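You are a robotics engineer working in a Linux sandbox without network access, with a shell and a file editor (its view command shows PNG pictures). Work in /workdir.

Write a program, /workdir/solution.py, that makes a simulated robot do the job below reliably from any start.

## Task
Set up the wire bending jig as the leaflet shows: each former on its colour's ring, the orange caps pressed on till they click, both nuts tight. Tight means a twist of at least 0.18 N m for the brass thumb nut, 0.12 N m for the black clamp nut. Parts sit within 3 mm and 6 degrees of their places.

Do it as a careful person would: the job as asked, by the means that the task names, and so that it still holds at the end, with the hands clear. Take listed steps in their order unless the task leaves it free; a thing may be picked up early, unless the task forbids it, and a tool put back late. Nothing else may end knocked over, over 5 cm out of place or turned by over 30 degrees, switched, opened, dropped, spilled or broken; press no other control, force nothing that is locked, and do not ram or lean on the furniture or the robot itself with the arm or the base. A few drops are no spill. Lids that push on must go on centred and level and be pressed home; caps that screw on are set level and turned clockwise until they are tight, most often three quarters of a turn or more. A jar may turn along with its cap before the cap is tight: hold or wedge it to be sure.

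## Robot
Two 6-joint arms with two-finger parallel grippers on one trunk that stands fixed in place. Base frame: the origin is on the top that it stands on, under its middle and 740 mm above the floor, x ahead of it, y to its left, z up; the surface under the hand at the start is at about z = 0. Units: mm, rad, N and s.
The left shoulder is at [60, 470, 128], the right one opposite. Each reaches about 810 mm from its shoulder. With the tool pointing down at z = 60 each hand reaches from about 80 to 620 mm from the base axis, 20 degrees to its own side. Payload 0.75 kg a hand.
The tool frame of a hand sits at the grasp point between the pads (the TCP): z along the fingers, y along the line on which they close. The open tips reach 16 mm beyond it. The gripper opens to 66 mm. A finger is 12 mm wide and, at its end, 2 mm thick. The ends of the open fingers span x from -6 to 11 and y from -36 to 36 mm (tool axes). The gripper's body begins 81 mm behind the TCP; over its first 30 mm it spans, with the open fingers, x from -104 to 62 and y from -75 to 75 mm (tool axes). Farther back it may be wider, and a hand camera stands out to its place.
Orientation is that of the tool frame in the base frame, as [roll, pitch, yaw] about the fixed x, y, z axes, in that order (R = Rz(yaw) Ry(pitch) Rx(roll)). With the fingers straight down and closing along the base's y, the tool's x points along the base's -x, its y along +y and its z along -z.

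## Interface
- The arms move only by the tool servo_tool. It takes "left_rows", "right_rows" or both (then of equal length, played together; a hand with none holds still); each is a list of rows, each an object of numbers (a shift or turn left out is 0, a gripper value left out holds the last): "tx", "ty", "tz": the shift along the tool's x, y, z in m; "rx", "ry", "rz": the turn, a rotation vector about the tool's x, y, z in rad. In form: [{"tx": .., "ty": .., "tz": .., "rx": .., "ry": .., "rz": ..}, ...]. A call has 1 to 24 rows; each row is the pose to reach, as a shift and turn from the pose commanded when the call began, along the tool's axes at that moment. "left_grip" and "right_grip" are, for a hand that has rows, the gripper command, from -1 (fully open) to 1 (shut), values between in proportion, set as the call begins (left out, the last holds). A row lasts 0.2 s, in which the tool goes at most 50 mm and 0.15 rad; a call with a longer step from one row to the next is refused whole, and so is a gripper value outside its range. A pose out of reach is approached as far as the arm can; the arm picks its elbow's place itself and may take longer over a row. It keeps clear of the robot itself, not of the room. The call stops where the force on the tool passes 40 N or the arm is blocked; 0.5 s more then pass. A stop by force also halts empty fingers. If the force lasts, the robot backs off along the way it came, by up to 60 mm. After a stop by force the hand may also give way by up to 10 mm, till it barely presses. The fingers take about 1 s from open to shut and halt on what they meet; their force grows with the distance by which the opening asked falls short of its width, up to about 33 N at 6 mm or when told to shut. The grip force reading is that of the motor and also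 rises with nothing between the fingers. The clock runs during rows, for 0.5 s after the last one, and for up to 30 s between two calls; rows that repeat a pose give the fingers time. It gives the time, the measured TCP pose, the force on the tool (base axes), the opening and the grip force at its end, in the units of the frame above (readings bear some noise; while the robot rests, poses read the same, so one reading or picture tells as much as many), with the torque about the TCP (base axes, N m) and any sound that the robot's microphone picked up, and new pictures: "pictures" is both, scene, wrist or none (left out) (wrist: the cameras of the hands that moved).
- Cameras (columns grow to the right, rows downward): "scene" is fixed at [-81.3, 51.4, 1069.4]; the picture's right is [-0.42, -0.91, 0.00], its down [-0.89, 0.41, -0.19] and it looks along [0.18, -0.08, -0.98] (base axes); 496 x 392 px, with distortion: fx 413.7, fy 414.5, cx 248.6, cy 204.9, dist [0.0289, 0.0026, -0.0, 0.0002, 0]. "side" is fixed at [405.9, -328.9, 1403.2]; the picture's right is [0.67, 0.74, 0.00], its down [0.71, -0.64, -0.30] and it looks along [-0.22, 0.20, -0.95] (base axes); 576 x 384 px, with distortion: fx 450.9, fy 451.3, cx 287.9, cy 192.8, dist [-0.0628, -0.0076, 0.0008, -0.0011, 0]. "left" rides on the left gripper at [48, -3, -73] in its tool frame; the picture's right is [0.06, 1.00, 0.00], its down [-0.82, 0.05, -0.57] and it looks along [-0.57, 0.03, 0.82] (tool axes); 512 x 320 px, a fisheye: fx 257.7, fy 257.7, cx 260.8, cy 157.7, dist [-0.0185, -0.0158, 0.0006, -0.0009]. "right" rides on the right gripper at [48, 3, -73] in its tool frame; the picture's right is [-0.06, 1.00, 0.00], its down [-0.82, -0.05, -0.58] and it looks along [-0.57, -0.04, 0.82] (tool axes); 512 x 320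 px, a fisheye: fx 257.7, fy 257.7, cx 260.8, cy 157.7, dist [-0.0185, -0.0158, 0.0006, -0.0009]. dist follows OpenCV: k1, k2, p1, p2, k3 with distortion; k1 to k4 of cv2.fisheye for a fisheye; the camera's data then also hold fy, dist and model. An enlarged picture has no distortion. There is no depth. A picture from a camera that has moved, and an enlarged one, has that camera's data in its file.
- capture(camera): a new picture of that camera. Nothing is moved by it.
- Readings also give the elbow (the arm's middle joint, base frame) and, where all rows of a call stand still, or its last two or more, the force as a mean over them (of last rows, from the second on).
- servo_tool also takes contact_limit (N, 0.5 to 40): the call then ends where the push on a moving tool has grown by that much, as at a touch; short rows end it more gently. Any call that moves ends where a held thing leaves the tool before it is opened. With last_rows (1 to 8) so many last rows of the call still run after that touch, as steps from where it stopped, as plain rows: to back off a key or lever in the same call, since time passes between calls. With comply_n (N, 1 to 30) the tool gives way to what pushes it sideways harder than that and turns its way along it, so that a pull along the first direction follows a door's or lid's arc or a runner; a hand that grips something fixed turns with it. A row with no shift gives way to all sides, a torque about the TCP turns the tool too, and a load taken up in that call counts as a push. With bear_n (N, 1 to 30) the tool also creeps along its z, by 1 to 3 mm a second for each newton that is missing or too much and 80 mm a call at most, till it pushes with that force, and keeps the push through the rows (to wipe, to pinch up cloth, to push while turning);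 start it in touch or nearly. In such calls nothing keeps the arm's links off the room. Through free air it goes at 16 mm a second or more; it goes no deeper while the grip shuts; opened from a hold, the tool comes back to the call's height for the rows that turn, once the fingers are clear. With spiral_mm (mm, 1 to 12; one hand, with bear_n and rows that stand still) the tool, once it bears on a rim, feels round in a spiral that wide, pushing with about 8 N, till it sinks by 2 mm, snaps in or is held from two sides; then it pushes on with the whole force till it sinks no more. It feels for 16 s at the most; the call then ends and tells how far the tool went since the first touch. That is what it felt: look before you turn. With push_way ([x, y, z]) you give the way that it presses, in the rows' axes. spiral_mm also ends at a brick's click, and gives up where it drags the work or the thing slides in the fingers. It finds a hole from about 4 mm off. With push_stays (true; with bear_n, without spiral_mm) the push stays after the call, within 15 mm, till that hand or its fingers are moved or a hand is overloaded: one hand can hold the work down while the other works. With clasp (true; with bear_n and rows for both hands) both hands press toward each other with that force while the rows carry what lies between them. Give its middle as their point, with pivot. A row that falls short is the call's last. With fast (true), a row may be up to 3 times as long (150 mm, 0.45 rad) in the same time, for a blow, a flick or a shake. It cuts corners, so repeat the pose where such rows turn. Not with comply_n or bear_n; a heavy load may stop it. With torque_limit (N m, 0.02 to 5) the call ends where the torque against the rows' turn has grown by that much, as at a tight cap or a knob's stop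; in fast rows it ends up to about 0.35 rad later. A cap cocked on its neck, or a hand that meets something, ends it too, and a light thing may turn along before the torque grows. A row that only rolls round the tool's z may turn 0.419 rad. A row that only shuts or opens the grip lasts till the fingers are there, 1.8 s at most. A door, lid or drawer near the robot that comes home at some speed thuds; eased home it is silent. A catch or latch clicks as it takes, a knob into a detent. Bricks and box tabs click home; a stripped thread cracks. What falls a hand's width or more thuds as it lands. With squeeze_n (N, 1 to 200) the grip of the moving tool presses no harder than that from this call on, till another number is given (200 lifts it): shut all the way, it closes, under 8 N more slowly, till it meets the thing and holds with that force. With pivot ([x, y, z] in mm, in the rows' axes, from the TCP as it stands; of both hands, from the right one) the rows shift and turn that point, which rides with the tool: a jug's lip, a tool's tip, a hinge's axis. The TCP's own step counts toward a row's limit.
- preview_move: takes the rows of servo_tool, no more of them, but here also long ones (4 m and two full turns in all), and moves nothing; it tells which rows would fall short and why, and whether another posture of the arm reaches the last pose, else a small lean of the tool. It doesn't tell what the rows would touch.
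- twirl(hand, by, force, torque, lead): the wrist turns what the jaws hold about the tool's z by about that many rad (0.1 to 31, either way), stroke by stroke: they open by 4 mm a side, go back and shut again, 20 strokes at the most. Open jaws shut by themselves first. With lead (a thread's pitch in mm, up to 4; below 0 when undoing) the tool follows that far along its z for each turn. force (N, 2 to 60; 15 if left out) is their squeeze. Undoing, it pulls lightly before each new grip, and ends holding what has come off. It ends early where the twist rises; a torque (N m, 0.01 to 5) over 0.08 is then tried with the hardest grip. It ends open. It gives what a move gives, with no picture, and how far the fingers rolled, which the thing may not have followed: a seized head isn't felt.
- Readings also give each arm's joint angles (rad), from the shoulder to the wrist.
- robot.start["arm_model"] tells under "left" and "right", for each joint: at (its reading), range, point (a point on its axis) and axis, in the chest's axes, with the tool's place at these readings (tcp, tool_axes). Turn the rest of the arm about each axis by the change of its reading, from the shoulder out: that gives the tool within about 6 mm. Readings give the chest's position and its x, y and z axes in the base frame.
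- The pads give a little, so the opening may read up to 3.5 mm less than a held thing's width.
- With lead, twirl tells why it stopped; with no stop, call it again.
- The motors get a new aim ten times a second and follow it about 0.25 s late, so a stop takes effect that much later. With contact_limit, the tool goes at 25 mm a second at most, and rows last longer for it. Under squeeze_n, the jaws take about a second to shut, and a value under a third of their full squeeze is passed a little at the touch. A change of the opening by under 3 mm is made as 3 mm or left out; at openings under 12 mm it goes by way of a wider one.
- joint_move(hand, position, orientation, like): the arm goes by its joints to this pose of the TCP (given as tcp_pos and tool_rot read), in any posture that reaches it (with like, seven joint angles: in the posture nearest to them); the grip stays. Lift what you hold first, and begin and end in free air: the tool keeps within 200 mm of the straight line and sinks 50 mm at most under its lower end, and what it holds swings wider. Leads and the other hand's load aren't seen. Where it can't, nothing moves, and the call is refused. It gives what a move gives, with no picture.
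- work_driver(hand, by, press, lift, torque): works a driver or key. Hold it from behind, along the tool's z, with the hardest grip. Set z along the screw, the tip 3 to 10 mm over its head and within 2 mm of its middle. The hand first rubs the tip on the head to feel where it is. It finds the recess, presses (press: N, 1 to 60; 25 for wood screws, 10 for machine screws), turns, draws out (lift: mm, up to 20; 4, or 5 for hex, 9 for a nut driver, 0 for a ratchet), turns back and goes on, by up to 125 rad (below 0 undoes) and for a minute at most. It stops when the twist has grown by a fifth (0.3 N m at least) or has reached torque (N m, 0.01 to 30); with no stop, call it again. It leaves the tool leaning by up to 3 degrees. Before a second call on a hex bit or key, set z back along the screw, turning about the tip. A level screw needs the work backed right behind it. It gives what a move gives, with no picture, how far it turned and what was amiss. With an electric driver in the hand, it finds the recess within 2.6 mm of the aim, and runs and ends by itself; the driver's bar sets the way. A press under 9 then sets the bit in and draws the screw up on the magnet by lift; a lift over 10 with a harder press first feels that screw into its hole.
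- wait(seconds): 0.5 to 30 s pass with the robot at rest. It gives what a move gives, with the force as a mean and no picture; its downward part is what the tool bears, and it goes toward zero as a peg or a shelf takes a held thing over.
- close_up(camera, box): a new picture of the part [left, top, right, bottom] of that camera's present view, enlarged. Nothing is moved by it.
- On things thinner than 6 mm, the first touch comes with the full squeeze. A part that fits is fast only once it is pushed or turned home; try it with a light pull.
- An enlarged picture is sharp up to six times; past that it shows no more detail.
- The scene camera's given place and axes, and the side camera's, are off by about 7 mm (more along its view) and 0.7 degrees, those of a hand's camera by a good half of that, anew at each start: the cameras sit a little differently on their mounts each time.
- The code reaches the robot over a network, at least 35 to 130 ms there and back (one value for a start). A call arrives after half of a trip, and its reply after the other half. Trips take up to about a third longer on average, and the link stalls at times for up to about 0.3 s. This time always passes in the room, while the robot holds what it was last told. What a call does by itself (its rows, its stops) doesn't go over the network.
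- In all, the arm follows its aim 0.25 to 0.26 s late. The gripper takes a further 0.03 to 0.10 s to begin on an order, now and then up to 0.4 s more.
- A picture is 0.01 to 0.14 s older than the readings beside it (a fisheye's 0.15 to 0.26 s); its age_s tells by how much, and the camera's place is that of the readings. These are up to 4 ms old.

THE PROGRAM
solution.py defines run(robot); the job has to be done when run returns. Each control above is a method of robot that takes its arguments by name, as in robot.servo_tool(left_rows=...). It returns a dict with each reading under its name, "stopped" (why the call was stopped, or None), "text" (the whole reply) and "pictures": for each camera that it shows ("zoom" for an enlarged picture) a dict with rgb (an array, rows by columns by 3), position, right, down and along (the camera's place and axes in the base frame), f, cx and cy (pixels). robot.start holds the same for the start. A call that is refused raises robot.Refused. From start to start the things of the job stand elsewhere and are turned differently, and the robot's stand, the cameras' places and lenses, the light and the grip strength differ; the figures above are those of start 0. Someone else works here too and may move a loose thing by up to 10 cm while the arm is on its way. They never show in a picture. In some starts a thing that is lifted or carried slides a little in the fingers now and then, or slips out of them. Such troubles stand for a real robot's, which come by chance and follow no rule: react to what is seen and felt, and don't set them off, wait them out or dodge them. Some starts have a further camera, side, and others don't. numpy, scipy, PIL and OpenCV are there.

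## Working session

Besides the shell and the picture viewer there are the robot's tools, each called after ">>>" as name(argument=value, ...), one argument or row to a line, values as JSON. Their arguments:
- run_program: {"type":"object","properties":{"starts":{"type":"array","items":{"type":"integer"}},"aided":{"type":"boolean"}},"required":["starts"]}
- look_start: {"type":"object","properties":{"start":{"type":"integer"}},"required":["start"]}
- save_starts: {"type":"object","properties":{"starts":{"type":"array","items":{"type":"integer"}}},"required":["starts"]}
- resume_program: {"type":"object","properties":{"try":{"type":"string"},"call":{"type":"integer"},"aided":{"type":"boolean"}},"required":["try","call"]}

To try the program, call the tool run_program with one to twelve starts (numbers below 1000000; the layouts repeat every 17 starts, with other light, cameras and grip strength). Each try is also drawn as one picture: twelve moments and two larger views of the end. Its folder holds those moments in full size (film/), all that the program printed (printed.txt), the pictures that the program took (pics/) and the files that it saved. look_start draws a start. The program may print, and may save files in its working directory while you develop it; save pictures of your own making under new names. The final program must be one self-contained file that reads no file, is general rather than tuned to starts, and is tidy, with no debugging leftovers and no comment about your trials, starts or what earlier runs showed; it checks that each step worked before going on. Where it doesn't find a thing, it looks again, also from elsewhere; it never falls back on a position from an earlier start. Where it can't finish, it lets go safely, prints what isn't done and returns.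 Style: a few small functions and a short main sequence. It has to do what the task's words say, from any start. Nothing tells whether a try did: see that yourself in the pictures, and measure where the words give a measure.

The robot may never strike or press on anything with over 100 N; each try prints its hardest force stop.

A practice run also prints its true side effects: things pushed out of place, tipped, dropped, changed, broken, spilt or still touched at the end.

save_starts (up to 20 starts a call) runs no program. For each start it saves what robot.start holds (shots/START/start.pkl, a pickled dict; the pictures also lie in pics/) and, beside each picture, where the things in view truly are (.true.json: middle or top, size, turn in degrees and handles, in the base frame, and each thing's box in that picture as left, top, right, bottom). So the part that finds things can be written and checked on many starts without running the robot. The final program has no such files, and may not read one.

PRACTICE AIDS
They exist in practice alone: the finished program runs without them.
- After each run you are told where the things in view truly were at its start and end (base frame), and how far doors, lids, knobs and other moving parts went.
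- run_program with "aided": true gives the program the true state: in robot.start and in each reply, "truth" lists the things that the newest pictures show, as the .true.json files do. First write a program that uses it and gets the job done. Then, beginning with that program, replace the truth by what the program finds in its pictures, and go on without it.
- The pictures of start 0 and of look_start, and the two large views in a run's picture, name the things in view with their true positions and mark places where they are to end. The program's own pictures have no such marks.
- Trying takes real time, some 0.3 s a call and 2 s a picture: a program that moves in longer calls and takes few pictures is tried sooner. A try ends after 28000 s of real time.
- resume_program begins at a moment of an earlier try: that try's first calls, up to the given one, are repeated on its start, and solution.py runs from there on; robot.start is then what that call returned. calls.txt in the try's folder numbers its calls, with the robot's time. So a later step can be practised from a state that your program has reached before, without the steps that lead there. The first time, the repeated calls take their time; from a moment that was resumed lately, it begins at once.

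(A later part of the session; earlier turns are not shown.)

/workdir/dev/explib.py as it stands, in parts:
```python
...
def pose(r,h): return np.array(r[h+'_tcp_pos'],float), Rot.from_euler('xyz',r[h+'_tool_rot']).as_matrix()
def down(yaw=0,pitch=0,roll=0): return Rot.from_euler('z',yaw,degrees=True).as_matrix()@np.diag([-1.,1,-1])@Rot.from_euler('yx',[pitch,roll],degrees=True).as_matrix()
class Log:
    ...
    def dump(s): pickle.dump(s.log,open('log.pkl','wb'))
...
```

```bash
cd /workdir; python3 - <<'E'
import pickle,numpy as np,cv2,sys
sys.path.insert(0,'dev'); from explib import *
np.set_printoptions(precision=1,suppress=True,linewidth=200)
L=pickle.load(open('runs/004_start4/log.pkl','rb'))
for h in ('right','left'):
    S=[(k,r) for n,k,r,t in L if t=='step' and (h+'_rows' in k)]
    P=np.array([r[h+'_tcp_pos'] for k,r in S]); F=np.array([r[h+'_ft_force'] for k,r in S])
    for ax in range(3):
        print(h,ax,(P[ax*16:ax*16+16]-P[ax*16])[:,ax], 'F',F[ax*16:ax*16+16,ax])
        print('   other',np.abs(np.delete(P[ax*16:ax*16+16]-P[ax*16],ax,1)).max(0))
print([ (r['right_finger_gap'],r['right_gripper_force']) for n,k,r,t in L if t=='fing' and 'right_grip' in k])
print(S[0][1].keys())
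ims=[list(r['pictures'].values())[0]['rgb'][:,:,::-1] for n,k,r,t in L if t=='cal' and r['pictures']]
sel=[ims[i] for i in (0,1,11,13,16,20,25,26,36,38,41,45)]
cv2.imwrite('dev/v.png',np.vstack([np.hstack(sel[i:i+3]) for i in (0,3,6,9)]))
E
```

```text
right 0 [ 0.  -0.2 -0.2 -1.4 -1.5 -2.4 -2.4 -2.7 -2.7 -2.8 -2.7 -2.6 -2.1 -2.  -1.9 -1.8] F [ 0.8  1.2  1.1  2.3  2.3  1.9  1.9 -1.8 -3.5 -4.1 -4.3 -4.9 -4.2 -5.5 -4.4 -1.8]
   other [2.2 0.8]
right 1 [ 0.   0.1  0.1  1.3  2.2  2.8  2.8  2.9  2.9  3.1  2.7  2.5  1.6  0.5  0.3 -0.3] F [-4.2 -7.1 -8.7 -9.1 -9.7 -9.4 -5.  -1.3 -1.   2.8  8.2  7.2  9.1 10.5  9.2  0.5]
   other [1.5 5.7]
right 2 [ 0.   0.   0.1  0.1  0.  -0.1 -0.3 -0.3 -0.3 -0.3 -0.2  0.2  0.3  0.8  1.1  1.4] F [ 0.   0.7  2.2  1.4  1.1  1.8  1.2  2.3 -0.2 -1.5 -1.8 -2.3 -3.  -4.5 -4.  -1.1]
   other [0.8 2.2]
left 0 [ 0.  -0.3 -0.3 -0.8 -0.7 -1.7 -1.8 -1.8 -2.  -2.  -2.  -1.9 -1.1 -0.6 -0.5 -0.5] F [ 5.5  5.6  4.8  5.9  7.4  7.   6.6  3.8  2.6  2.8  0.1 -1.2 -1.4 -4.3  0.  -1. ]
   other [2.6 1.1]
left 1 [ 0.  -0.5 -0.3  0.5  1.5  2.2  2.3  2.4  2.5  2.8  2.4  2.   0.7  0.3  0.2  0. ] F [ -1.6  -7.5  -9.8 -10.7 -11.7 -11.  -11.8  -7.2  -2.6   4.    5.9   5.3   8.9   8.1   6.2   0.2]
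   other [1.9 3. ]
left 2 [ 0.   0.  -0.2 -0.4 -2.  -2.8 -3.9 -3.9 -4.  -3.8 -3.6 -2.8 -2.3 -1.2 -1.  -0.9] F [ 1.3  2.8  2.8  2.5  2.2  2.6  2.2 -0.4 -2.2 -2.1 -3.5 -3.2 -3.  -2.8 -2.  -1.6]
   other [1.2 2.3]
[(66.0, 0.1), (43.0, 0.1), (20.0, 0.1), (0.0, 17.8), (66.0, 0.0)]
dict_keys(['stopped', 'text', 't', 'left_tcp_pos', 'left_tool_rot', 'left_ft_force', 'left_moment', 'left_finger_gap', 'left_gripper_force', 'left_joint angles', 'left_elbow', 'right_tcp_pos', 'right_tool_rot', 'right_ft_force', 'right_moment', 'right_finger_gap', 'right_gripper_force', 'right_joint angles', 'right_elbow', "left joints allow a turn about the tool's z of", 'chest position', 'chest axes', 'truth', 'pictures'])
```

View /workdir/dev/v.png

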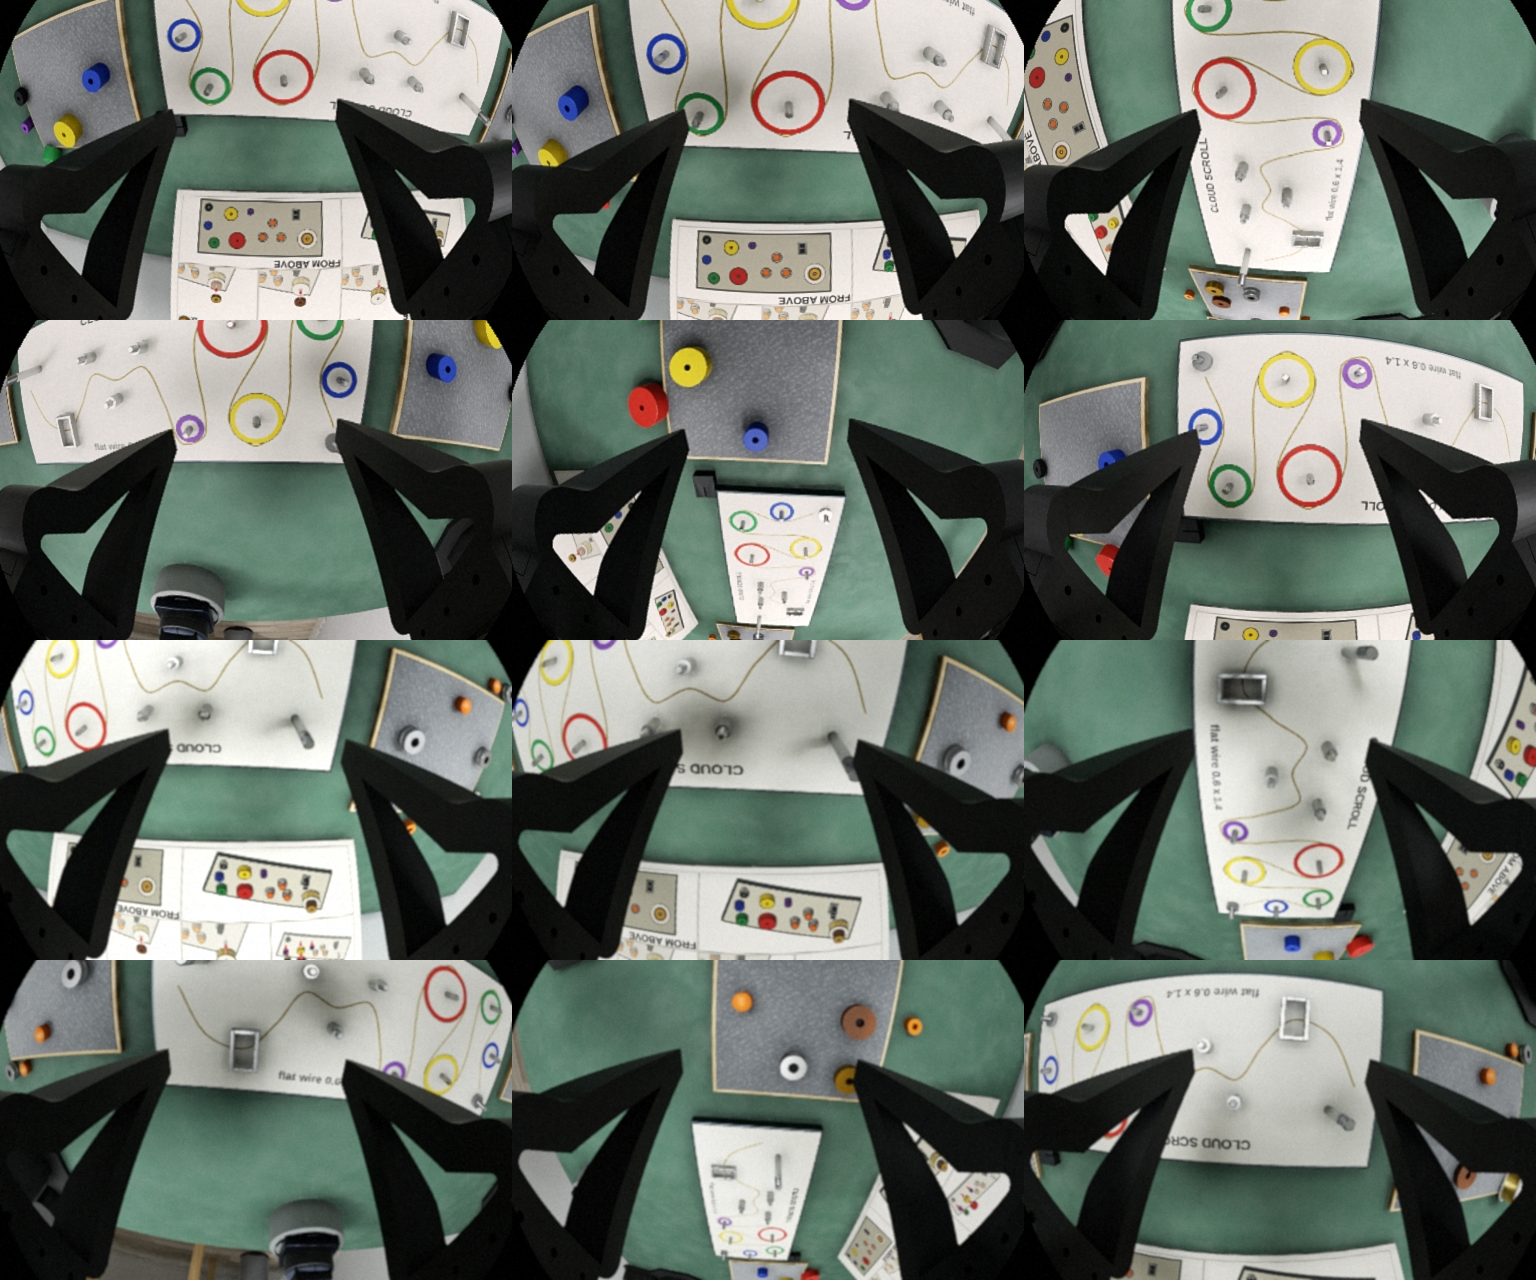

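```bash
cd /workdir; cat > dev/platemap.py <<'E'
import json,cv2,numpy as np
from scipy import ndimage as nd
d='runs/002_start4/pics/'
J=[json.load(open(d+f'00{i}_zoom.json')) for i in (7,8)]; I=[cv2.imread(d+f'00{i}_zoom.png').astype(np.float32) for i in (7,8)]
# rectify, 4 px/mm: columns = -y, rows = -x
S=4
u,v=np.meshgrid(np.arange(-180*S,180*S+1)/S,np.arange(-85*S,85*S+1)/S)
def rect(H,z=14):
    q=np.stack([u,v,np.ones_like(u)],-1)@H.T; q=q[...,:2]/q[...,2:]
    P=np.stack([280-q[...,1],-5-q[...,0],np.full_like(u,z)],-1)
    out=np.zeros(u.shape+(3,),np.float32); w=np.zeros(u.shape+(1,))
    for j,im in zip(J,I):
        c=(P-j['position'])@np.array([j['right'],j['down'],j['along']]).T
        x=(j['cx']+j['f']*c[...,0]/c[...,2]).astype('f'); y=(j['cy']+j['f']*c[...,1]/c[...,2]).astype('f')
        m=((x>2)&(x<493)&(y>2)&(y<385))[...,None]
        out+=cv2.remap(im,x,y,cv2.INTER_CUBIC)*m; w+=m
    return out/np.maximum(w,1)
H=np.diag([1.1,1.1,1.])
for it in range(3):
    im=rect(H); g=im.mean(2)
    m=nd.binary_fill_holes(g>140); l,n=nd.label(nd.binary_opening(m,iterations=2)); m=l==l[340,720]
    c=max(cv2.findContours(m.astype('uint8'),0,1)[0],key=len)[:,0].astype(float)
    q=cv2.approxPolyDP(c.astype('f'),30,True)[:,0]
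    q=q[np.argsort(np.arctan2(q[:,1]-340,q[:,0]-720))]
    Ls=[]
    for a,b in zip(q,np.roll(q,-1,0)):
        t=(b-a)/np.linalg.norm(b-a); nn=np.array([t[1],-t[0]])
        pts=a+np.linspace(.05,.95,200)[:,None]*(b-a); s=np.arange(-10,10,.1)
        X=pts[:,None]+s[None,:,None]*nn
        pr=nd.gaussian_filter1d(nd.map_coordinates(g,[X[...,1],X[...,0]],order=1),10,axis=1,order=1)
        pts=pts+s[pr.argmin(1)][:,None]*nn
        vx,vy,x0,y0=cv2.fitLine(pts.astype('f'),cv2.DIST_HUBER,0,.01,.01).ravel(); Ls.append(np.cross([x0,y0,1],[x0+vx,y0+vy,1]))
    q=np.array([np.cross(Ls[i-1],Ls[i]) for i in range(4)]); q=q[:,:2]/q[:,2:]/S-[180,85]
    qq=np.c_[q,np.ones(4)]@H.T; print((qq[:,:2]/qq[:,2:]).round(1).tolist())
    H=H@cv2.getPerspectiveTransform(np.float32([[-170,-75],[170,-75],[170,75],[-170,75]]),q.astype('f'))
im=rect(H); cv2.imwrite('dev/plate.png',im)
E
python3 dev/platemap.py
```

```text
[[-177.2, -74.5], [167.4, -76.6], [168.0, 75.4], [-176.8, 77.1]]
[[-177.2, -74.5], [167.4, -76.6], [168.0, 75.4], [-176.8, 77.2]]
[[-177.2, -74.5], [167.4, -76.6], [168.0, 75.4], [-176.8, 77.1]][ WARN:0@1.165] global loadsave.cpp:1063 imwrite_ Unsupported depth image for selected encoder is fallbacked to CV_8U.
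```

View /workdir/dev/plate.png

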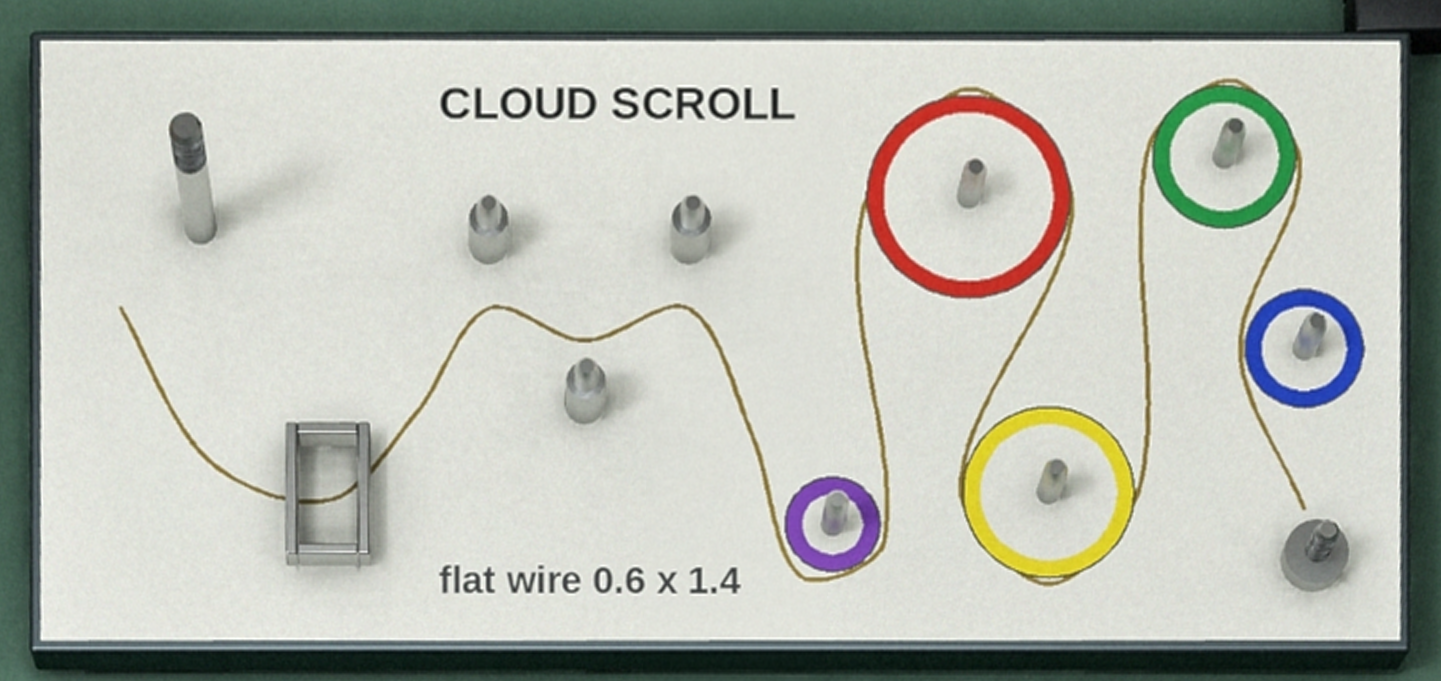

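```bash
cd /workdir; cat > dev/pm2.py <<'E'
import cv2,numpy as np
from scipy import ndimage as nd
from scipy.interpolate import CubicSpline
im=cv2.imread('dev/plate.png').astype(float); g=im.min(2)
for n,(u,v,r) in dict(red=(62,36,25),green=(126,46,17.5),blue=(146,-2,14.5),yellow=(82,-38,21),purple=(28,-46,11.5)).items():
    res=[]
    for rr,sg in ((r,1),(r-4,-1)):
        a=np.linspace(0,6.28,120); s=np.arange(-1.5,1.5,.02)
        R=rr+s; X=720+4*(u+np.cos(a)[:,None]*R); Y=340-4*(v+np.sin(a)[:,None]*R)
        p=nd.gaussian_filter1d(nd.map_coordinates(g,[Y,X],order=1),8,axis=1,order=1)*sg
        e=R[p.argmax(1)]; A=np.c_[np.cos(a),np.sin(a),np.ones(120)]; w=np.ones(120)
        for i in range(10):
            x=np.linalg.lstsq(A*w[:,None],e*w,rcond=None)[0]; w=1/np.sqrt(1+((A@x-e)/.08)**2)
        res.append((x+[u,v,0]).round(2).tolist())
    print(n,res)
# wire
K=np.array([(121,307),(160,390),(200,452),(250,487),(310,501),(355,487),(380,460),(425,392),(460,330),(496,307),(540,323),(586,340),(630,323),(678,306),(715,340),(750,440),(775,525)],float)
t=np.r_[0,np.cumsum(np.linalg.norm(np.diff(K,axis=0),axis=1))]; c=CubicSpline(t,K); T=np.arange(8,t[-1],24.)
P=c(T); D=c(T,1); D/=np.linalg.norm(D,axis=1)[:,None]; N=D[:,::-1]*[1,-1]; s=np.arange(-10,10,.1)
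pr=0
for o in (-2,-1,0,1,2):
    X=(P+o*D)[:,None]+s[None,:,None]*N[:,None]; pr=pr+nd.gaussian_filter1d(nd.map_coordinates(g,[X[...,1],X[...,0]],order=1),10,axis=1)
P=P+s[pr.argmin(1)][:,None]*N
print([(round(float((340-y)/4),1),round(float(-(x-720)/4),1)) for x,y in P])
E
python3 dev/pm2.py
```

```text
red [[61.99, 35.93, 25.48], [62.01, 35.94, 21.12]]
green [[125.95, 45.93, 17.97], [125.95, 45.91, 13.58]]
blue [[145.95, -2.02, 14.88], [145.92, -2.04, 10.62]]
yellow [[82.01, -37.97, 21.59], [82.01, -37.96, 17.07]]
purple [[28.02, -45.94, 12.01], [28.04, -45.94, 7.57]]
[(6.5, 149.1), (1.3, 146.3), (-4.2, 143.8), (-9.8, 141.2), (-15.2, 138.4), (-20.4, 135.4), (-25.4, 132.1), (-29.8, 128.1), (-33.4, 123.3), (-36.4, 118.0), (-38.7, 112.4), (-37.6, 106.3), (-40.3, 100.5), (-38.7, 94.5), (-37.2, 87.9), (-30.7, 85.8), (-25.9, 82.0), (-21.1, 78.4), (-16.4, 74.6), (-11.2, 71.5), (-6.0, 68.8), (-0.8, 66.0), (4.3, 62.6), (8.0, 57.8), (7.7, 52.2), (5.0, 46.6), (1.9, 40.9), (0.1, 35.2), (0.8, 29.7), (3.2, 24.0), (6.3, 18.1), (8.3, 12.6), (7.5, 7.2), (2.8, 2.9), (-3.0, -0.2), (-8.7, -2.5), (-14.3, -4.5), (-19.8, -6.4), (-25.4, -8.5), (-31.0, -10.3), (-36.7, -11.7), (-42.5, -13.0)]
```

```bash
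cd /workdir; cat > dev/track.py <<'E'
import numpy as np, cv2
from scipy import ndimage as nd
from scipy.spatial.transform import Rotation as Rot
from scipy.interpolate import CubicSpline
ZS=14.
RINGS=dict(red=(36,-62,23.3),green=(46,-126,15.8),blue=(-2,-146,12.8),yellow=(-38,-82,19.3),purple=(-46,-28,9.8))
WIRES=[[(6.5,149.1),(-9.8,141.2),(-25.4,132.1),(-33.4,123.3),(-38.7,112.4)],
[(-25.9,82),(-16.4,74.6),(-0.8,66),(4.3,62.6),(8,57.8),(7.7,52.2),(1.9,40.9),(0.1,35.2),(0.8,29.7),(6.3,18.1),(8.3,12.6),(7.5,7.2),(2.8,2.9),(-8.7,-2.5),(-31,-10.3)]]
def unit(v): return v/np.linalg.norm(v,axis=-1,keepdims=True)
def model():
    X=[];N=[];K=[]
    for n,h,l in (((1,0),75,170),((-1,0),75,170),((0,1),170,75),((0,-1),170,75)):
        n=np.array(n,float)
        for s in np.arange(-l+3,l-2,3): X.append(n*h+n[::-1]*s);N.append(-n);K.append(0)
    for x,y,r in RINGS.values():
        for a in np.arange(0,6.28,3/r):
            n=np.array([np.cos(a),np.sin(a)])
            for s in (1,-1): X.append([x,y]+n*(r+2.1*s));N.append(n*s);K.append(1)
    for w in WIRES:
        w=np.array(w); t=np.r_[0,np.cumsum(np.linalg.norm(np.diff(w,axis=0),axis=1))]; c=CubicSpline(t,w)
        for s in np.arange(0,t[-1],2): X.append(c(s));N.append(unit(c(s,1))[::-1]*[1,-1]);K.append(2)
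    return np.c_[X,np.full(len(X),ZS)],np.c_[N,np.zeros(len(X))],np.array(K)
MX,MN,MK=model()
def T4(R,p): T=np.eye(4);T[:3,:3]=R;T[:3,3]=p;return T
def camT(c): return T4(Rot.from_matrix(np.array([c['right'],c['down'],c['along']]).T).as_matrix(),c['position'])
def exp6(v): return T4(Rot.from_rotvec(v[3:]).as_matrix(),v[:3])
def log6(T): return np.r_[T[:3,3],Rot.from_matrix(T[:3,:3]).as_rotvec()]
def ap(T,X): return X@T[:3,:3].T+T[:3,3]
def proj(c,v):
    if c.get('model')=='fisheye':
        r=np.hypot(v[...,0],v[...,1])+1e-9; t=np.arctan2(r,v[...,2]); k=c['dist']; t=np.minimum(t,1.4)
        s=t*(1+k[0]*t**2+k[1]*t**4+k[2]*t**6+k[3]*t**8)/r
    else: s=1/np.maximum(v[...,2],1e-3)
    return np.array([c['cx'],c['cy']])+c['f']*s[...,None]*v[...,:2]
def samp(im,U): return nd.map_coordinates(im,[U[...,1],U[...,0]],order=1,mode='nearest')
def fit(c,T,ranges=(40,40,25,15,8,4,3,2,2)):
    """T: plate->camera"""
    rgb=c['rgb'].astype('f'); g=rgb.min(2); w=np.percentile(g,92); g=g/w
    dark=nd.binary_dilation(nd.binary_opening(rgb.max(2)<.3*w,iterations=5),iterations=5).astype('f')
    H,W=g.shape
    for R in ranges:
        V=ap(T,MX); U=proj(c,V); tg=unit(proj(c,ap(T,MX+.1*np.cross(MN,[0,0,1])))-U); n=tg[:,::-1]*[1,-1]
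        n*=np.sign(((proj(c,ap(T,MX+.1*MN))-U)*n).sum(1))[:,None]
        ok=(U>3).all(1)&(U[:,0]<W-4)&(U[:,1]<H-4)&(samp(dark,U)<.1)
        if R>10: ok&=MK==0
        s=np.arange(-R-3,R+3.01,.25); P=sum(samp(g,(U+o*tg)[:,None]+s[None,:,None]*n[:,None]) for o in (-1,0,1))/3
        E=np.where((MK==2)[:,None],nd.gaussian_filter1d(P,5,axis=1,order=2)*30,nd.gaussian_filter1d(P,3,axis=1,order=1)*4)[:,12:-12]
        i=E.argmax(1); ok&=(E.max(1)>.025)&(i>0)&(i<E.shape[1]-1); i=np.clip(i,1,E.shape[1]-2); a=np.arange(len(i))
        d=s[12:-12][i]+.25*.5*(E[a,i-1]-E[a,i+1])/(E[a,i-1]-2*E[a,i]+E[a,i+1]-1e-9)
        ok&=samp(dark,U+d[:,None]*n)<.1
        J=np.stack([((proj(c,ap(exp6(e*1e-4),V))-U)*n).sum(1)/1e-4 for e in np.eye(6)],1)[ok]; d=d[ok]; x=np.zeros(6)
        for sc in np.geomspace(R,max(.25,R/12),8):
            wt=1/(1+((J@x-d)/sc)**2)**2; A=(J.T*wt)@J+np.diag([1e-3]*3+[10]*3); x=np.linalg.solve(A,(J.T*wt)@d)
        T=exp6(x)@T
    r=J@x-d
    return T,dict(n=ok.sum(),inl=(abs(r)<.7).mean(),med=np.median(abs(r)),sd=np.sqrt(np.diag(np.linalg.inv(A))),U=U[ok],r=r,k=MK[ok])
E
cat > dev/an1.py <<'E'
import pickle,sys; from track import *; from explib import pose
np.set_printoptions(precision=2,suppress=True,linewidth=200)
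out={}
for st in (4,0,7):
    L=pickle.load(open(f'../runs/004_start{st}/log.pkl','rb'))
    C=np.array([t['centre'] for t in L[0][2]['truth'] if 'plate' in t['name']][0]); C[2]=0; PL=T4(np.eye(3),C)
    corr={'left':np.eye(4),'right':np.eye(4)}
    for n,k,r,t in L:
        if t=='cal' and r['pictures']:
            h,c=list(r['pictures'].items())[0]
            T,q=fit(c,np.linalg.inv(camT(c)@corr[h])@PL)
            true=PL@np.linalg.inv(T); p,R=pose(r,h); tool=T4(R,p)
            tt=true@np.linalg.inv(camT(c))@tool
            e=log6(np.linalg.inv(tool)@tt)
            if q['inl']>.8: corr[h]=np.linalg.inv(camT(c))@true
            if st==4: print(h[0],p.round(),q['n'],round(q['inl'],2),round(q['med'],2),'dW',tt[:3,3]-p,'rW',np.degrees(R@e[3:]),'rT',np.degrees(e[3:]))
            out.setdefault((st,h),[]).append(dict(tool=tool,cam=camT(c),true=true,q=r[h+'_joint angles'],inl=q['inl'],sd=q['sd'],model=L[0][2]['arm_model'][h],F=r[h+'_ft_force'],M=r[h+'_moment']))
pickle.dump(out,open('cal.pkl','wb'))
E
cd dev; python3 an1.py
```

```text
r [282. -86. 148.] 475 0.97 0.12 dW [6.64 5.75 2.13] rW [-1.71 -4.26  4.78] rT [ 1.69 -4.33 -4.72]
r [282. -83. 102.] 432 0.97 0.12 dW [5.6  6.31 2.53] rW [-1.6  -4.11  5.53] rT [ 1.56 -4.05 -5.58]
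r [241. -86.  94.] 493 0.96 0.14 dW [5.81 6.5  2.1 ] rW [-1.15 -4.21  5.74] rT [ 1.19 -4.28 -5.68]
r [276. -86. 106.] 467 0.96 0.12 dW [5.65 6.13 2.07] rW [-1.56 -4.14  5.45] rT [ 1.55 -4.14 -5.46]
r [ 281. -130.   95.] 372 0.96 0.13 dW [5.82 5.63 1.73] rW [-1.77 -3.87  5.9 ] rT [ 1.79 -3.89 -5.88]
r [282. -90. 104.] 442 0.96 0.13 dW [5.64 6.11 2.36] rW [-1.63 -4.1   5.51] rT [ 1.64 -4.06 -5.53]
r [280. -26. 102.] 443 0.97 0.12 dW [4.66 6.83 2.45] rW [-1.37 -4.37  4.94] rT [ 1.34 -4.39 -4.93]
r [277. -80.  94.] 439 0.95 0.12 dW [5.72 6.31 2.15] rW [-1.5  -4.1   5.59] rT [ 1.5  -4.14 -5.56]
r [277. -91. 197.] 529 0.97 0.14 dW [7.17 5.19 1.61] rW [-1.7  -4.38  4.01] rT [ 1.75 -4.43 -3.94]
r [284. -81. 141.] 409 0.97 0.1 dW [7.02 4.45 1.94] rW [-1.87 -4.7   5.  ] rT [-1.49 -4.66 -5.17]
r [283. -84. 130.] 436 0.87 0.17 dW [3.78 6.99 1.1 ] rW [-2.18 -4.13  4.91] rT [ 4.27 -1.83 -4.93]
r [261. -86. 122.] 565 0.89 0.19 dW [2.86 4.54 1.62] rW [-1.76 -3.67  5.32] rT [ 3.78  1.77 -5.24]
r [260. -87. 129.] 427 0.94 0.18 dW [1.92 2.81 1.27] rW [-2.33 -4.22  5.21] rT [ 1.35  4.64 -5.2 ]
r [259. -86. 130.] 491 0.96 0.14 dW [3.35 0.46 1.88] rW [-2.23 -4.75  5.11] rT [-2.25  4.73 -5.11]
r [259. -85. 134.] 568 0.89 0.21 dW [2.99 4.27 1.5 ] rW [-1.77 -3.73  5.18] rT [ 3.7   1.82 -5.19]
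r [ 277. -202.  150.] 668 0.94 0.19 dW [4.56 2.78 0.29] rW [-2.72 -3.31  5.4 ] rT [ 3.29  2.69 -5.43]
r [ 281. -305.  180.] 686 0.9 0.19 dW [ 5.15  0.62 -1.53] rW [-3.71 -2.7   5.06] rT [ 2.66  3.71 -5.08]
r [ 219. -384.  180.] 682 0.86 0.21 dW [ 6.36 -1.44 -0.79] rW [-4.33 -2.12  4.67] rT [ 2.07  4.32 -4.7 ]
r [ 376. -355.  177.] 633 0.83 0.2 dW [ 0.6   2.49 -5.87] rW [-4.42 -0.93  4.8 ] rT [ 0.16  4.56 -4.76]
r [ 286. -210.  151.] 507 0.95 0.15 dW [5.47 3.08 1.56] rW [-2.81 -3.05  5.39] rT [ 3.88  1.57 -5.36]
r [282. -84. 129.] 580 0.84 0.19 dW [ 4.58  2.69 -4.99] rW [-1.38 -4.23  4.44] rT [ 3.11 -4.23 -3.46]
r [249. -81. 126.] 490 0.98 0.11 dW [ 4.19 11.05  7.95] rW [-1.36 -4.38  5.59] rT [-0.61 -4.44 -5.67]
r [276. -89. 136.] 388 0.96 0.11 dW [6.62 7.79 3.38] rW [-1.31 -3.67  4.47] rT [ 1.29 -4.94 -3.02]
r [282. -82. 124.] 437 0.98 0.12 dW [ 2.26  4.05 -0.36] rW [-1.95 -4.69  5.57] rT [ 1.95 -2.59 -6.8 ]
r [281. -90. 134.] 473 0.97 0.11 dW [6.3  5.86 2.19] rW [-1.73 -4.26  5.05] rT [ 1.71 -4.23 -5.09]
l [280.  80. 146.] 480 0.98 0.17 dW [12.42  6.87 -3.99] rW [ 2.28 -1.03  1.3 ] rT [-2.28 -1.01 -1.31]
l [282.  72. 105.] 397 0.96 0.14 dW [12.57  6.84 -3.71] rW [ 2.23 -0.85  1.04] rT [-2.23 -0.86 -1.02]
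l [240.  74.  93.] 338 0.95 0.17 dW [13.23  7.1  -3.77] rW [ 2.19 -1.08  0.94] rT [-2.19 -1.06 -0.97]
l [274.  78. 104.] 407 0.97 0.17 dW [12.16  6.79 -4.03] rW [ 2.24 -0.82  0.98] rT [-2.24 -0.85 -0.98]
l [282. 123.  96.] 272 0.97 0.09 dW [12.02  6.91 -4.28] rW [ 2.19 -0.76  0.86] rT [-2.19 -0.75 -0.87]
l [282.  80. 105.] 375 0.97 0.15 dW [12.27  6.68 -3.87] rW [ 2.22 -0.82  0.99] rT [-2.23 -0.8  -0.98]
l [280.  12.  97.] 369 0.98 0.15 dW [12.45  6.47 -3.53] rW [ 2.19 -1.03  1.23] rT [-2.19 -1.04 -1.23]
l [278.  70.  94.] 353 0.96 0.13 dW [12.37  6.67 -3.86] rW [ 2.21 -0.91  0.98] rT [-2.21 -0.9  -0.99]
l [278.  81. 195.] 518 0.97 0.15 dW [12.4   6.77 -4.37] rW [ 2.34 -1.07  1.59] rT [-2.33 -1.04 -1.63]
l [284.  71. 145.] 203 0.97 0.08 dW [ 8.15 11.52 -4.93] rW [ 2.29 -1.19  1.16] rT [-0.99 -2.41 -1.1 ]
l [281.  76. 130.] 310 0.95 0.11 dW [12.59  1.6  -4.67] rW [ 2.14 -0.89  1.22] rT [-2.23  0.65 -1.22]
l [261.  75. 122.] 620 0.91 0.16 dW [ 8.32 -3.44 -5.22] rW [ 1.95 -0.92  1.2 ] rT [-0.9   1.94 -1.23]
l [259.  76. 130.] 372 0.9 0.15 dW [ 2.38 -2.5  -5.49] rW [ 1.92 -0.5   1.18] rT [ 1.    1.71 -1.19]
l [260.  75. 131.] 520 0.92 0.18 dW [-1.9   1.61 -4.96] rW [ 2.26 -0.62  1.12] rT [ 2.26  0.62 -1.11]
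l [259.  75. 131.] 629 0.92 0.15 dW [ 8.13 -3.67 -5.46] rW [ 1.92 -0.85  1.21] rT [-0.82  1.94 -1.2 ]
l [277. 194. 150.] 693 0.83 0.18 dW [ 6.58 -3.87 -6.36] rW [ 2.12 -0.47  1.16] rT [-0.5   2.11 -1.18]
l [283. 294. 182.] 706 0.78 0.22 dW [ 5.09 -5.66 -6.93] rW [ 2.21 -0.03  1.28] rT [-0.05  2.21 -1.28]
l [220. 377. 182.] 697 0.75 0.27 dW [ 5.64 -7.87 -8.21] rW [2.13 0.26 1.37] rT [ 0.25  2.14 -1.37]
l [373. 345. 177.] 716 0.7 0.27 dW [-0.44 -8.24 -5.57] rW [2.04 0.32 1.34] rT [ 0.66  1.95 -1.35]
l [284. 201. 150.] 596 0.82 0.21 dW [ 9.   -2.25 -5.05] rW [ 2.23 -0.5   1.17] rT [-1.22  1.93 -1.18]
l [281.  73. 130.] 475 0.94 0.18 dW [ 9.41  7.28 -7.9 ] rW [ 2.93 -0.95  0.68] rT [-2.38 -0.95 -1.83]
l [250.  74. 126.] 472 0.97 0.16 dW [14.86  5.94  0.47] rW [ 1.4  -1.37  1.32] rT [-1.76 -1.36 -0.79]
l [279.  71. 130.] 451 0.96 0.15 dW [10.11  5.11 -7.8 ] rW [ 2.28 -0.01  0.7 ] rT [-2.28 -0.25 -0.67]
l [280.  79. 134.] 244 0.98 0.13 dW [12.85  6.45 -0.23] rW [ 2.13 -1.8   1.37] rT [-2.14 -1.25 -1.88]
l [279.  71. 124.] 445 0.97 0.17 dW [12.52  6.56 -3.92] rW [ 2.24 -1.    1.17] rT [-2.24 -0.99 -1.17]
```

```bash
cd /workdir/dev; cat > an2.py <<'E'
import pickle,sys; from track import *
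from scipy.optimize import least_squares
np.set_printoptions(precision=2,suppress=True,linewidth=220)
D=pickle.load(open('cal.pkl','rb')); JJ=[0,1,3,4,5,6]
def fk(m,q):
    T=T4(np.eye(3),[0,0,128.]); A=[];P=[]
    for j,a in zip(JJ,q):
        ax=unit(np.array(m['axis'][j])); p=np.array(m['point'][j]); R=Rot.from_rotvec(ax*(a-m['at'][j])).as_matrix()
        A.append(T[:3,:3]@ax);P.append(ap(T,p)); T=T@T4(R,p-R@p)
    return T@T4(Rot.from_matrix(np.array(m['tool_axes']).T).as_matrix(),m['tcp']),np.array(A),np.array(P)
def ik(m,T,q):
    for i in range(4):
        F,A,P=fk(m,q); J=np.r_[np.cross(A,F[:3,3]-P).T,A.T]
        q=q+np.linalg.solve(J,np.r_[T[:3,3]-F[:3,3],Rot.from_matrix(T[:3,:3]@F[:3,:3].T).as_rotvec()])
    return q
def grav(m,q):
    F,A,P=fk(m,q); masses=[(1,.8,(P[1]*.3+P[2]*.7)),(2,.32,(P[2]+P[3])/2),(3,.41,(P[3]+P[4])/2),(4,.12,(P[4]*.6+P[5]*.4)),(5,.6,F[:3,3]-110*F[:3,2])]
    return np.array([sum(A[j]@np.cross(c-P[j],[0,0,-9.81*w])/1000 for k,w,c in masses if k>=j) for j in range(6)])
if __name__=='__main__':
  for key,S in D.items():
    S=[s for s in S if s['inl']>.65]; m=S[0]['model']
    for s in S:
        q=np.array(s['q'])[JJ]; s['qq']=ik(m,s['tool'],q); s['dq']=s['qq']-q; s['g']=grav(m,s['qq'])
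        F,A,P=fk(m,s['qq']); s['tau']=np.cross(A,F[:3,3]-P)@np.array(s['F'])/1000+A@s['M']
    X=np.linalg.inv(S[0]['tool'])@S[0]['cam']
    print(key,len(S),'ik-dq',np.abs([s['dq'] for s in S]).max(0)*1000, 'mount',log6(X)[:3])
    for name,use in (('off+cam',[1,0,0,1,0,0]),('+grav',[1,1,0,1,0,0]),('+base',[1,1,1,1,0,0]),('+gain',[1,1,1,1,1,0]),('+lash',[1,1,1,1,0,1])):
        sd=np.r_[[.05*use[0]]*6,[.03*use[1]]*6,[20*use[2]]*3,[.02*use[2]]*3,[6]*3,[.02]*3,[.02*use[4]]*6,[.005*use[5]]*6]
        def res(z):
            x=z*sd; r=[]
            for s in S:
                q=s['qq']+x[:6]+x[6:12]*s['g']+x[24:30]*s['qq']+x[30:36]*np.sign(s['tau'])
                T=exp6(x[12:18])@fk(m,q)[0]@X@exp6(x[18:24])
                r.append(log6(np.linalg.inv(T)@s['true'])*[1,1,1,200,200,200])
            return np.r_[np.ravel(r)/.3,z]
        o=least_squares(res,np.zeros(36),max_nfev=6); x=o.x*sd; r=o.fun[:-36].reshape(-1,6)*.3
        print('  ',name,'rms',np.sqrt((r**2).mean(0)),'off',np.degrees(x[:6]),'g',np.degrees(x[7:11]),'base',x[12:15],np.degrees(x[15:18]),'cam',x[18:21],np.degrees(x[21:24]), x[24:30]*100 if use[4] else np.degrees(x[30:]) if use[5] else '')
E
python3 an2.py | sed 's/  */ /g'
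```

```text
(4, 'right') 25 ik-dq [1.61 1.29 2.1 1.53 2.34 1.9 ] mount [ 48.88 3.13 -73.7 ]
 off+cam rms [0.92 0.74 2.2 0.52 0.6 0.38] off [ 1.98 0.39 -0.76 -4.74 0.02 -1.78] g [0. 0. 0. 0.] base [ 0. -0. 0.] [ 0. 0. -0.] cam [1.62 2.89 2.83] [-0.04 0.56 -0.02] 
 +grav rms [0.97 0.63 1.63 0.48 0.7 0.47] off [ 1.93 1.52 -2.63 -4.71 -0.27 -1.8 ] g [-0.18 0.61 0.38 0.02] base [-0. 0. 0.] [-0. -0. 0.] cam [1.86 3.55 1.45] [-0.06 0.46 -0.1 ] 
 +base rms [0.54 0.78 0.91 0.39 0.53 0.35] off [ 1.74 -0.2 0.88 -5.33 -0.67 -1.58] g [0.01 0.05 1.54 0.27] base [-0.49 7.92 6.57] [0.67 0.21 0.29] cam [1.08 2.69 1.56] [-0.04 0.53 0.02] 
 +gain rms [0.48 0.51 0.76 0.41 0.49 0.34] off [ 1.85 -0.62 4.3 -5.63 0.36 -1.76] g [ 0.14 -0.56 0.86 0.15] base [-2.59 10.37 5.53] [1. 0.31 0.26] cam [ 1.34 3.63 -0.34] [-0.01 0.58 0.01] [-0.62 -2.23 -1.66 -0.64 -1.04 -0.01]
 +lash rms [0.51 0.75 0.89 0.39 0.53 0.36] off [ 1.73 -0.2 1.55 -5.28 -0.62 -1.58] g [-0. -0.15 1.51 0.57] base [-0.14 7.76 5.53] [0.62 0.18 0.3 ] cam [1.16 2.81 1.27] [-0.05 0.54 0.02] [ 0.03 -0.01 0.06 -0. -0.02 0.02]
(4, 'left') 25 ik-dq [1.26 2.01 2.47 1.83 2.22 2.43] mount [ 47.35 -1.54 -72.92]
 off+cam rms [0.77 1.2 1.88 0.54 0.48 0.28] off [-0.07 0.51 -0.55 -1.64 1.51 1.15] g [-0. 0. 0. -0.] base [ 0. -0. 0.] [-0. 0. 0.] cam [0.78 4.31 8.28] [-0.24 0.17 -0.14] 
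 +grav rms [0.7 1.26 1.18 0.5 0.76 0.45] off [-0.1 1.53 -1.65 -1.6 1.27 1.13] g [-0.16 0.38 -0.02 0.26] base [-0. -0. 0.] [ 0. -0. -0.] cam [0.56 4.87 7.11] [-0.27 0.26 -0.06] 
 +base rms [0.56 0.58 0.48 0.33 0.35 0.2 ] off [ 0.27 -1.33 0.92 -1.41 1.22 1.6 ] g [-0.02 0.09 0.86 0.27] base [ 6.64 -2.04 -7.15] [ 0.71 0.13 -0.23] cam [0.84 3.88 7.04] [-0.33 0.13 -0.26] 
 +gain rms [0.4 0.37 0.41 0.33 0.34 0.2 ] off [ 0.11 -0.43 2.6 -1.58 2.48 1.44] g [-0.23 -0.02 0.96 -0.52] base [ 5.64 -4.26 -8.24] [ 0.56 0.19 -0.19] cam [0.67 4.19 6.13] [-0.31 0.08 -0.26] [-0.04 1.12 -1.42 0.07 -1.42 -0.04]
 +lash rms [0.52 0.59 0.45 0.31 0.37 0.24] off [ 0.28 -1.32 1.27 -1.37 1.23 1.61] g [-0.03 -0.01 0.88 0.49] base [ 7.02 -1.87 -7.61] [ 0.73 0.09 -0.24] cam [0.75 3.98 6.85] [-0.33 0.12 -0.27] [ 0.01 -0.02 0.03 0. 0.01 0.02]
(0, 'right') 25 ik-dq [1.14 1.68 2. 1.97 2.82 2.01] mount [ 48.33 2.59 -73.43]
 off+cam rms [0.68 0.76 1.81 0.64 0.46 0.28] off [ 1.23 0.89 -0.7 -3.31 0.78 0.09] g [ 0. -0. -0. -0.] base [-0. 0. 0.] [-0. -0. -0.] cam [2.39 2.18 1.46] [0.13 0.2 0.07] 
 +grav rms [0.64 0.73 1.37 0.73 0.48 0.32] off [ 1.19 1.72 -1.53 -3.28 0.57 0.06] g [-0.14 0.29 -0.04 0.21] base [-0. -0. -0.] [-0. -0. 0.] cam [2.59 2.6 0.46] [ 0.09 0.11 -0.01] 
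 +base rms [0.53 0.71 0.89 0.42 0.47 0.23] off [ 1.12 0.92 0.52 -3.18 0.02 0.24] g [-0.02 0.13 1.54 0.34] base [3.18 5.66 7.18] [ 0.58 -0.53 0.29] cam [2.27 1.39 1.3 ] [0.21 0.21 0.11] 
 +gain rms [0.48 0.48 0.75 0.41 0.45 0.28] off [ 1.37 1.67 2.76 -3.45 0.52 0.12] g [-0.16 -0.19 0.56 0.79] base [1.07 7.26 6.14] [ 0.84 -0.4 0.28] cam [ 2.45 2.16 -0.34] [0.23 0.24 0.1 ] [-0.72 0.63 -1.35 -0.88 -0.36 -0.02]
 +lash rms [0.54 0.69 0.87 0.42 0.46 0.23] off [ 1.12 0.88 0.79 -3.13 0.05 0.24] g [-0.03 0.06 1.52 0.61] base [3.47 5.56 6.33] [ 0.54 -0.56 0.3 ] cam [2.31 1.53 1.03] [0.2 0.22 0.11] [ 0.01 -0.03 0.05 -0.01 -0.01 0.01]
(0, 'left') 25 ik-dq [1.25 1.85 1.6 2.12 1.46 2.49] mount [ 48.29 -2.11 -72.78]
 off+cam rms [0.64 0.7 0.65 0.44 0.42 0.25] off [-1.83 -0.93 1.58 5.48 -1.35 1.64] g [ 0. -0. -0. -0.] base [ 0. 0. -0.] [-0. 0. -0.] cam [-2.97 3.13 0.97] [-0.26 0.03 -0.19] 
 +grav rms [0.64 0.64 0.48 0.44 0.43 0.2 ] off [-1.83 -1.32 2.65 5.46 -1.14 1.65] g [ 0.06 -0.36 0.87 0.42] base [ 0. -0. 0.] [-0. 0. -0.] cam [-2.9 2.57 1.85] [-0.24 -0.01 -0.23] 
 +base rms [0.47 0.46 0.44 0.4 0.31 0.19] off [-1.64 -0.6 1.1 5.81 -0.85 1.58] g [-0.02 -0.12 0.5 0.33] base [ 1.83 3.5 -3.71] [ 0.28 -0.22 0.23] cam [-3.23 2.81 1.75] [-0.25 0.02 -0.18] 
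 +gain rms [0.4 0.43 0.39 0.38 0.3 0.17] off [-1.84 -0.68 2.51 5.73 -0.21 1.53] g [-0.03 -0.31 1.26 0.22] base [ 1.59 2.28 -5.18] [ 0.24 -0.18 0.26] cam [-3.34 3.04 1.2 ] [-0.24 -0.02 -0.19] [ 0.21 -0.29 -0.81 0.75 -0.6 -0.01]
 +lash rms [0.42 0.46 0.42 0.38 0.33 0.18] off [-1.64 -0.63 1.43 5.86 -0.8 1.59] g [-0.03 -0.23 0.48 0.66] base [ 2.1 3.68 -4.54] [ 0.33 -0.24 0.22] cam [-3.26 2.86 1.63] [-0.25 0.01 -0.18] [-0.01 -0.02 0.03 0.01 0.02 0.02]
(7, 'right') 25 ik-dq [2.67 1.61 1.44 2.08 1.74 2.76] mount [ 47.61 3.19 -73.28]
 off+cam rms [2.34 1.57 2.2 1.16 0.66 0.65] off [-2.49 0.02 0.46 4.29 1.34 -5.55] g [ 0. 0. -0. 0.] base [0. 0. 0.] [-0. -0. -0.] cam [-2.92 0.58 -6.78] [ 0.03 0.33 -0.75] 
 +grav rms [1.77 1.24 1.88 1.19 0.98 0.94] off [-2.52 1.3 0.57 4.32 0.87 -5.6 ] g [-0.32 0.06 -1.17 -0.79] base [-0. 0. -0.] [ 0. -0. 0.] cam [-2.37 1.67 -8.23] [ 0.08 0.16 -0.89] 
 +base rms [0.57 0.67 0.9 0.6 0.61 0.44] off [-0.73 -0.35 1.07 3.72 1.22 -3.69] g [0.12 0.15 1.78 0.51] base [10.48 1.47 12.19] [ 1.39 -0.33 0.17] cam [-0.9 -0.26 -5.04] [ 0.24 0.16 -0.57] 
 +gain rms [0.49 0.69 0.81 0.58 0.53 0.4 ] off [-0.76 1.16 2.22 3.58 2.82 -3.83] g [-0.24 0.27 0.45 -1.15] base [ 9.22 2.63 10.91] [ 1.47 -0.27 0.14] cam [-0.79 0.39 -6.13] [ 0.23 0.22 -0.57] [-0.28 2.6 -1.44 -1.04 -2.01 0. ]
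 +lash rms [0.54 0.66 0.87 0.62 0.58 0.44] off [-0.74 -0.37 1.59 3.75 1.3 -3.7 ] g [ 0.1 -0.02 1.61 0.6 ] base [10.55 1.61 10.86] [ 1.36 -0.33 0.17] cam [-0.87 0.11 -5.62] [ 0.23 0.16 -0.58] [ 0.01 -0.03 0.07 -0.04 -0.04 0.02]
(7, 'left') 25 ik-dq [ 1.44 8.64 18.73 2.14 9.84 1.68] mount [ 46.62 -2.93 -72.48]
 off+cam rms [0.7 0.57 0.86 0.51 0.41 0.25] off [-0.51 -0.34 0.33 0.76 0.01 -1.06] g [-0. 0. -0. 0.] base [-0. 0. 0.] [0. 0. 0.] cam [-0.67 1.86 1.66] [0.16 0. 0.23] 
 +grav rms [0.66 0.62 0.52 0.38 0.47 0.27] off [-0.53 0.15 1.26 0.78 0.04 -1.07] g [-0.06 -0.29 1.06 1.12] base [-0. -0. -0.] [ 0. -0. -0.] cam [-0.74 1.74 1.58] [0.12 0.03 0.26] 
 +base rms [0.56 0.58 0.46 0.45 0.4 0.21] off [-0.31 -1.03 1.48 0.67 0.16 -0.9 ] g [-0.04 -0.31 0.77 1.05] base [ 0.82 1.09 -6.44] [0.72 0.42 0.03] cam [-0.7 1.71 1.59] [0.06 0.01 0.21] 
 +gain rms [0.57 0.45 0.37 0.42 0.39 0.23] off [-0.25 -0.85 1.29 0.59 0.96 -0.96] g [-0.06 -0.04 0.57 0.08] base [ 0.37 -0.44 -6.07] [0.52 0.4 0.03] cam [-0.78 1.65 1.36] [ 0.09 -0.02 0.2 ] [-0.2 -0.25 -0.8 -0.44 -0.89 -0. ]
 +lash rms [0.53 0.57 0.45 0.42 0.34 0.2 ] off [-0.32 -1.11 1.05 0.68 0.09 -0.92] g [-0.04 -0.16 0.79 1.13] base [ 0.76 0.92 -6.68] [0.75 0.42 0.03] cam [-0.53 1.69 1.53] [0.08 0.03 0.22] [-0.01 -0.05 0.11 0.04 -0.08 0.01]
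```

```bash
cd /workdir/dev
python3 - <<'E'
import pickle,numpy as np,cv2
rows=[]
for st,sl in ((4,slice(0,4)),(4,slice(4,8)),(7,slice(0,4))):
    L=pickle.load(open(f'../runs/004_start{st}/log.pkl','rb'))
    Z=[r['pictures']['zoom'] for n,k,r,t in L if t=='fing' and n=='close_up'][sl]
    print([(z['f'],z['cx'],z['cy']) for z in Z][0])
    rows.append(np.hstack([(255*(z['rgb'][:400,:,::-1]/255.)**.6).astype('uint8') for z in Z]))
cv2.imwrite('v.png',np.vstack(rows))
E
```

```text
(551.9, 269.9, 360.7)
(551.9, 269.9, 360.7)
(551.9, 269.9, 360.7)
```

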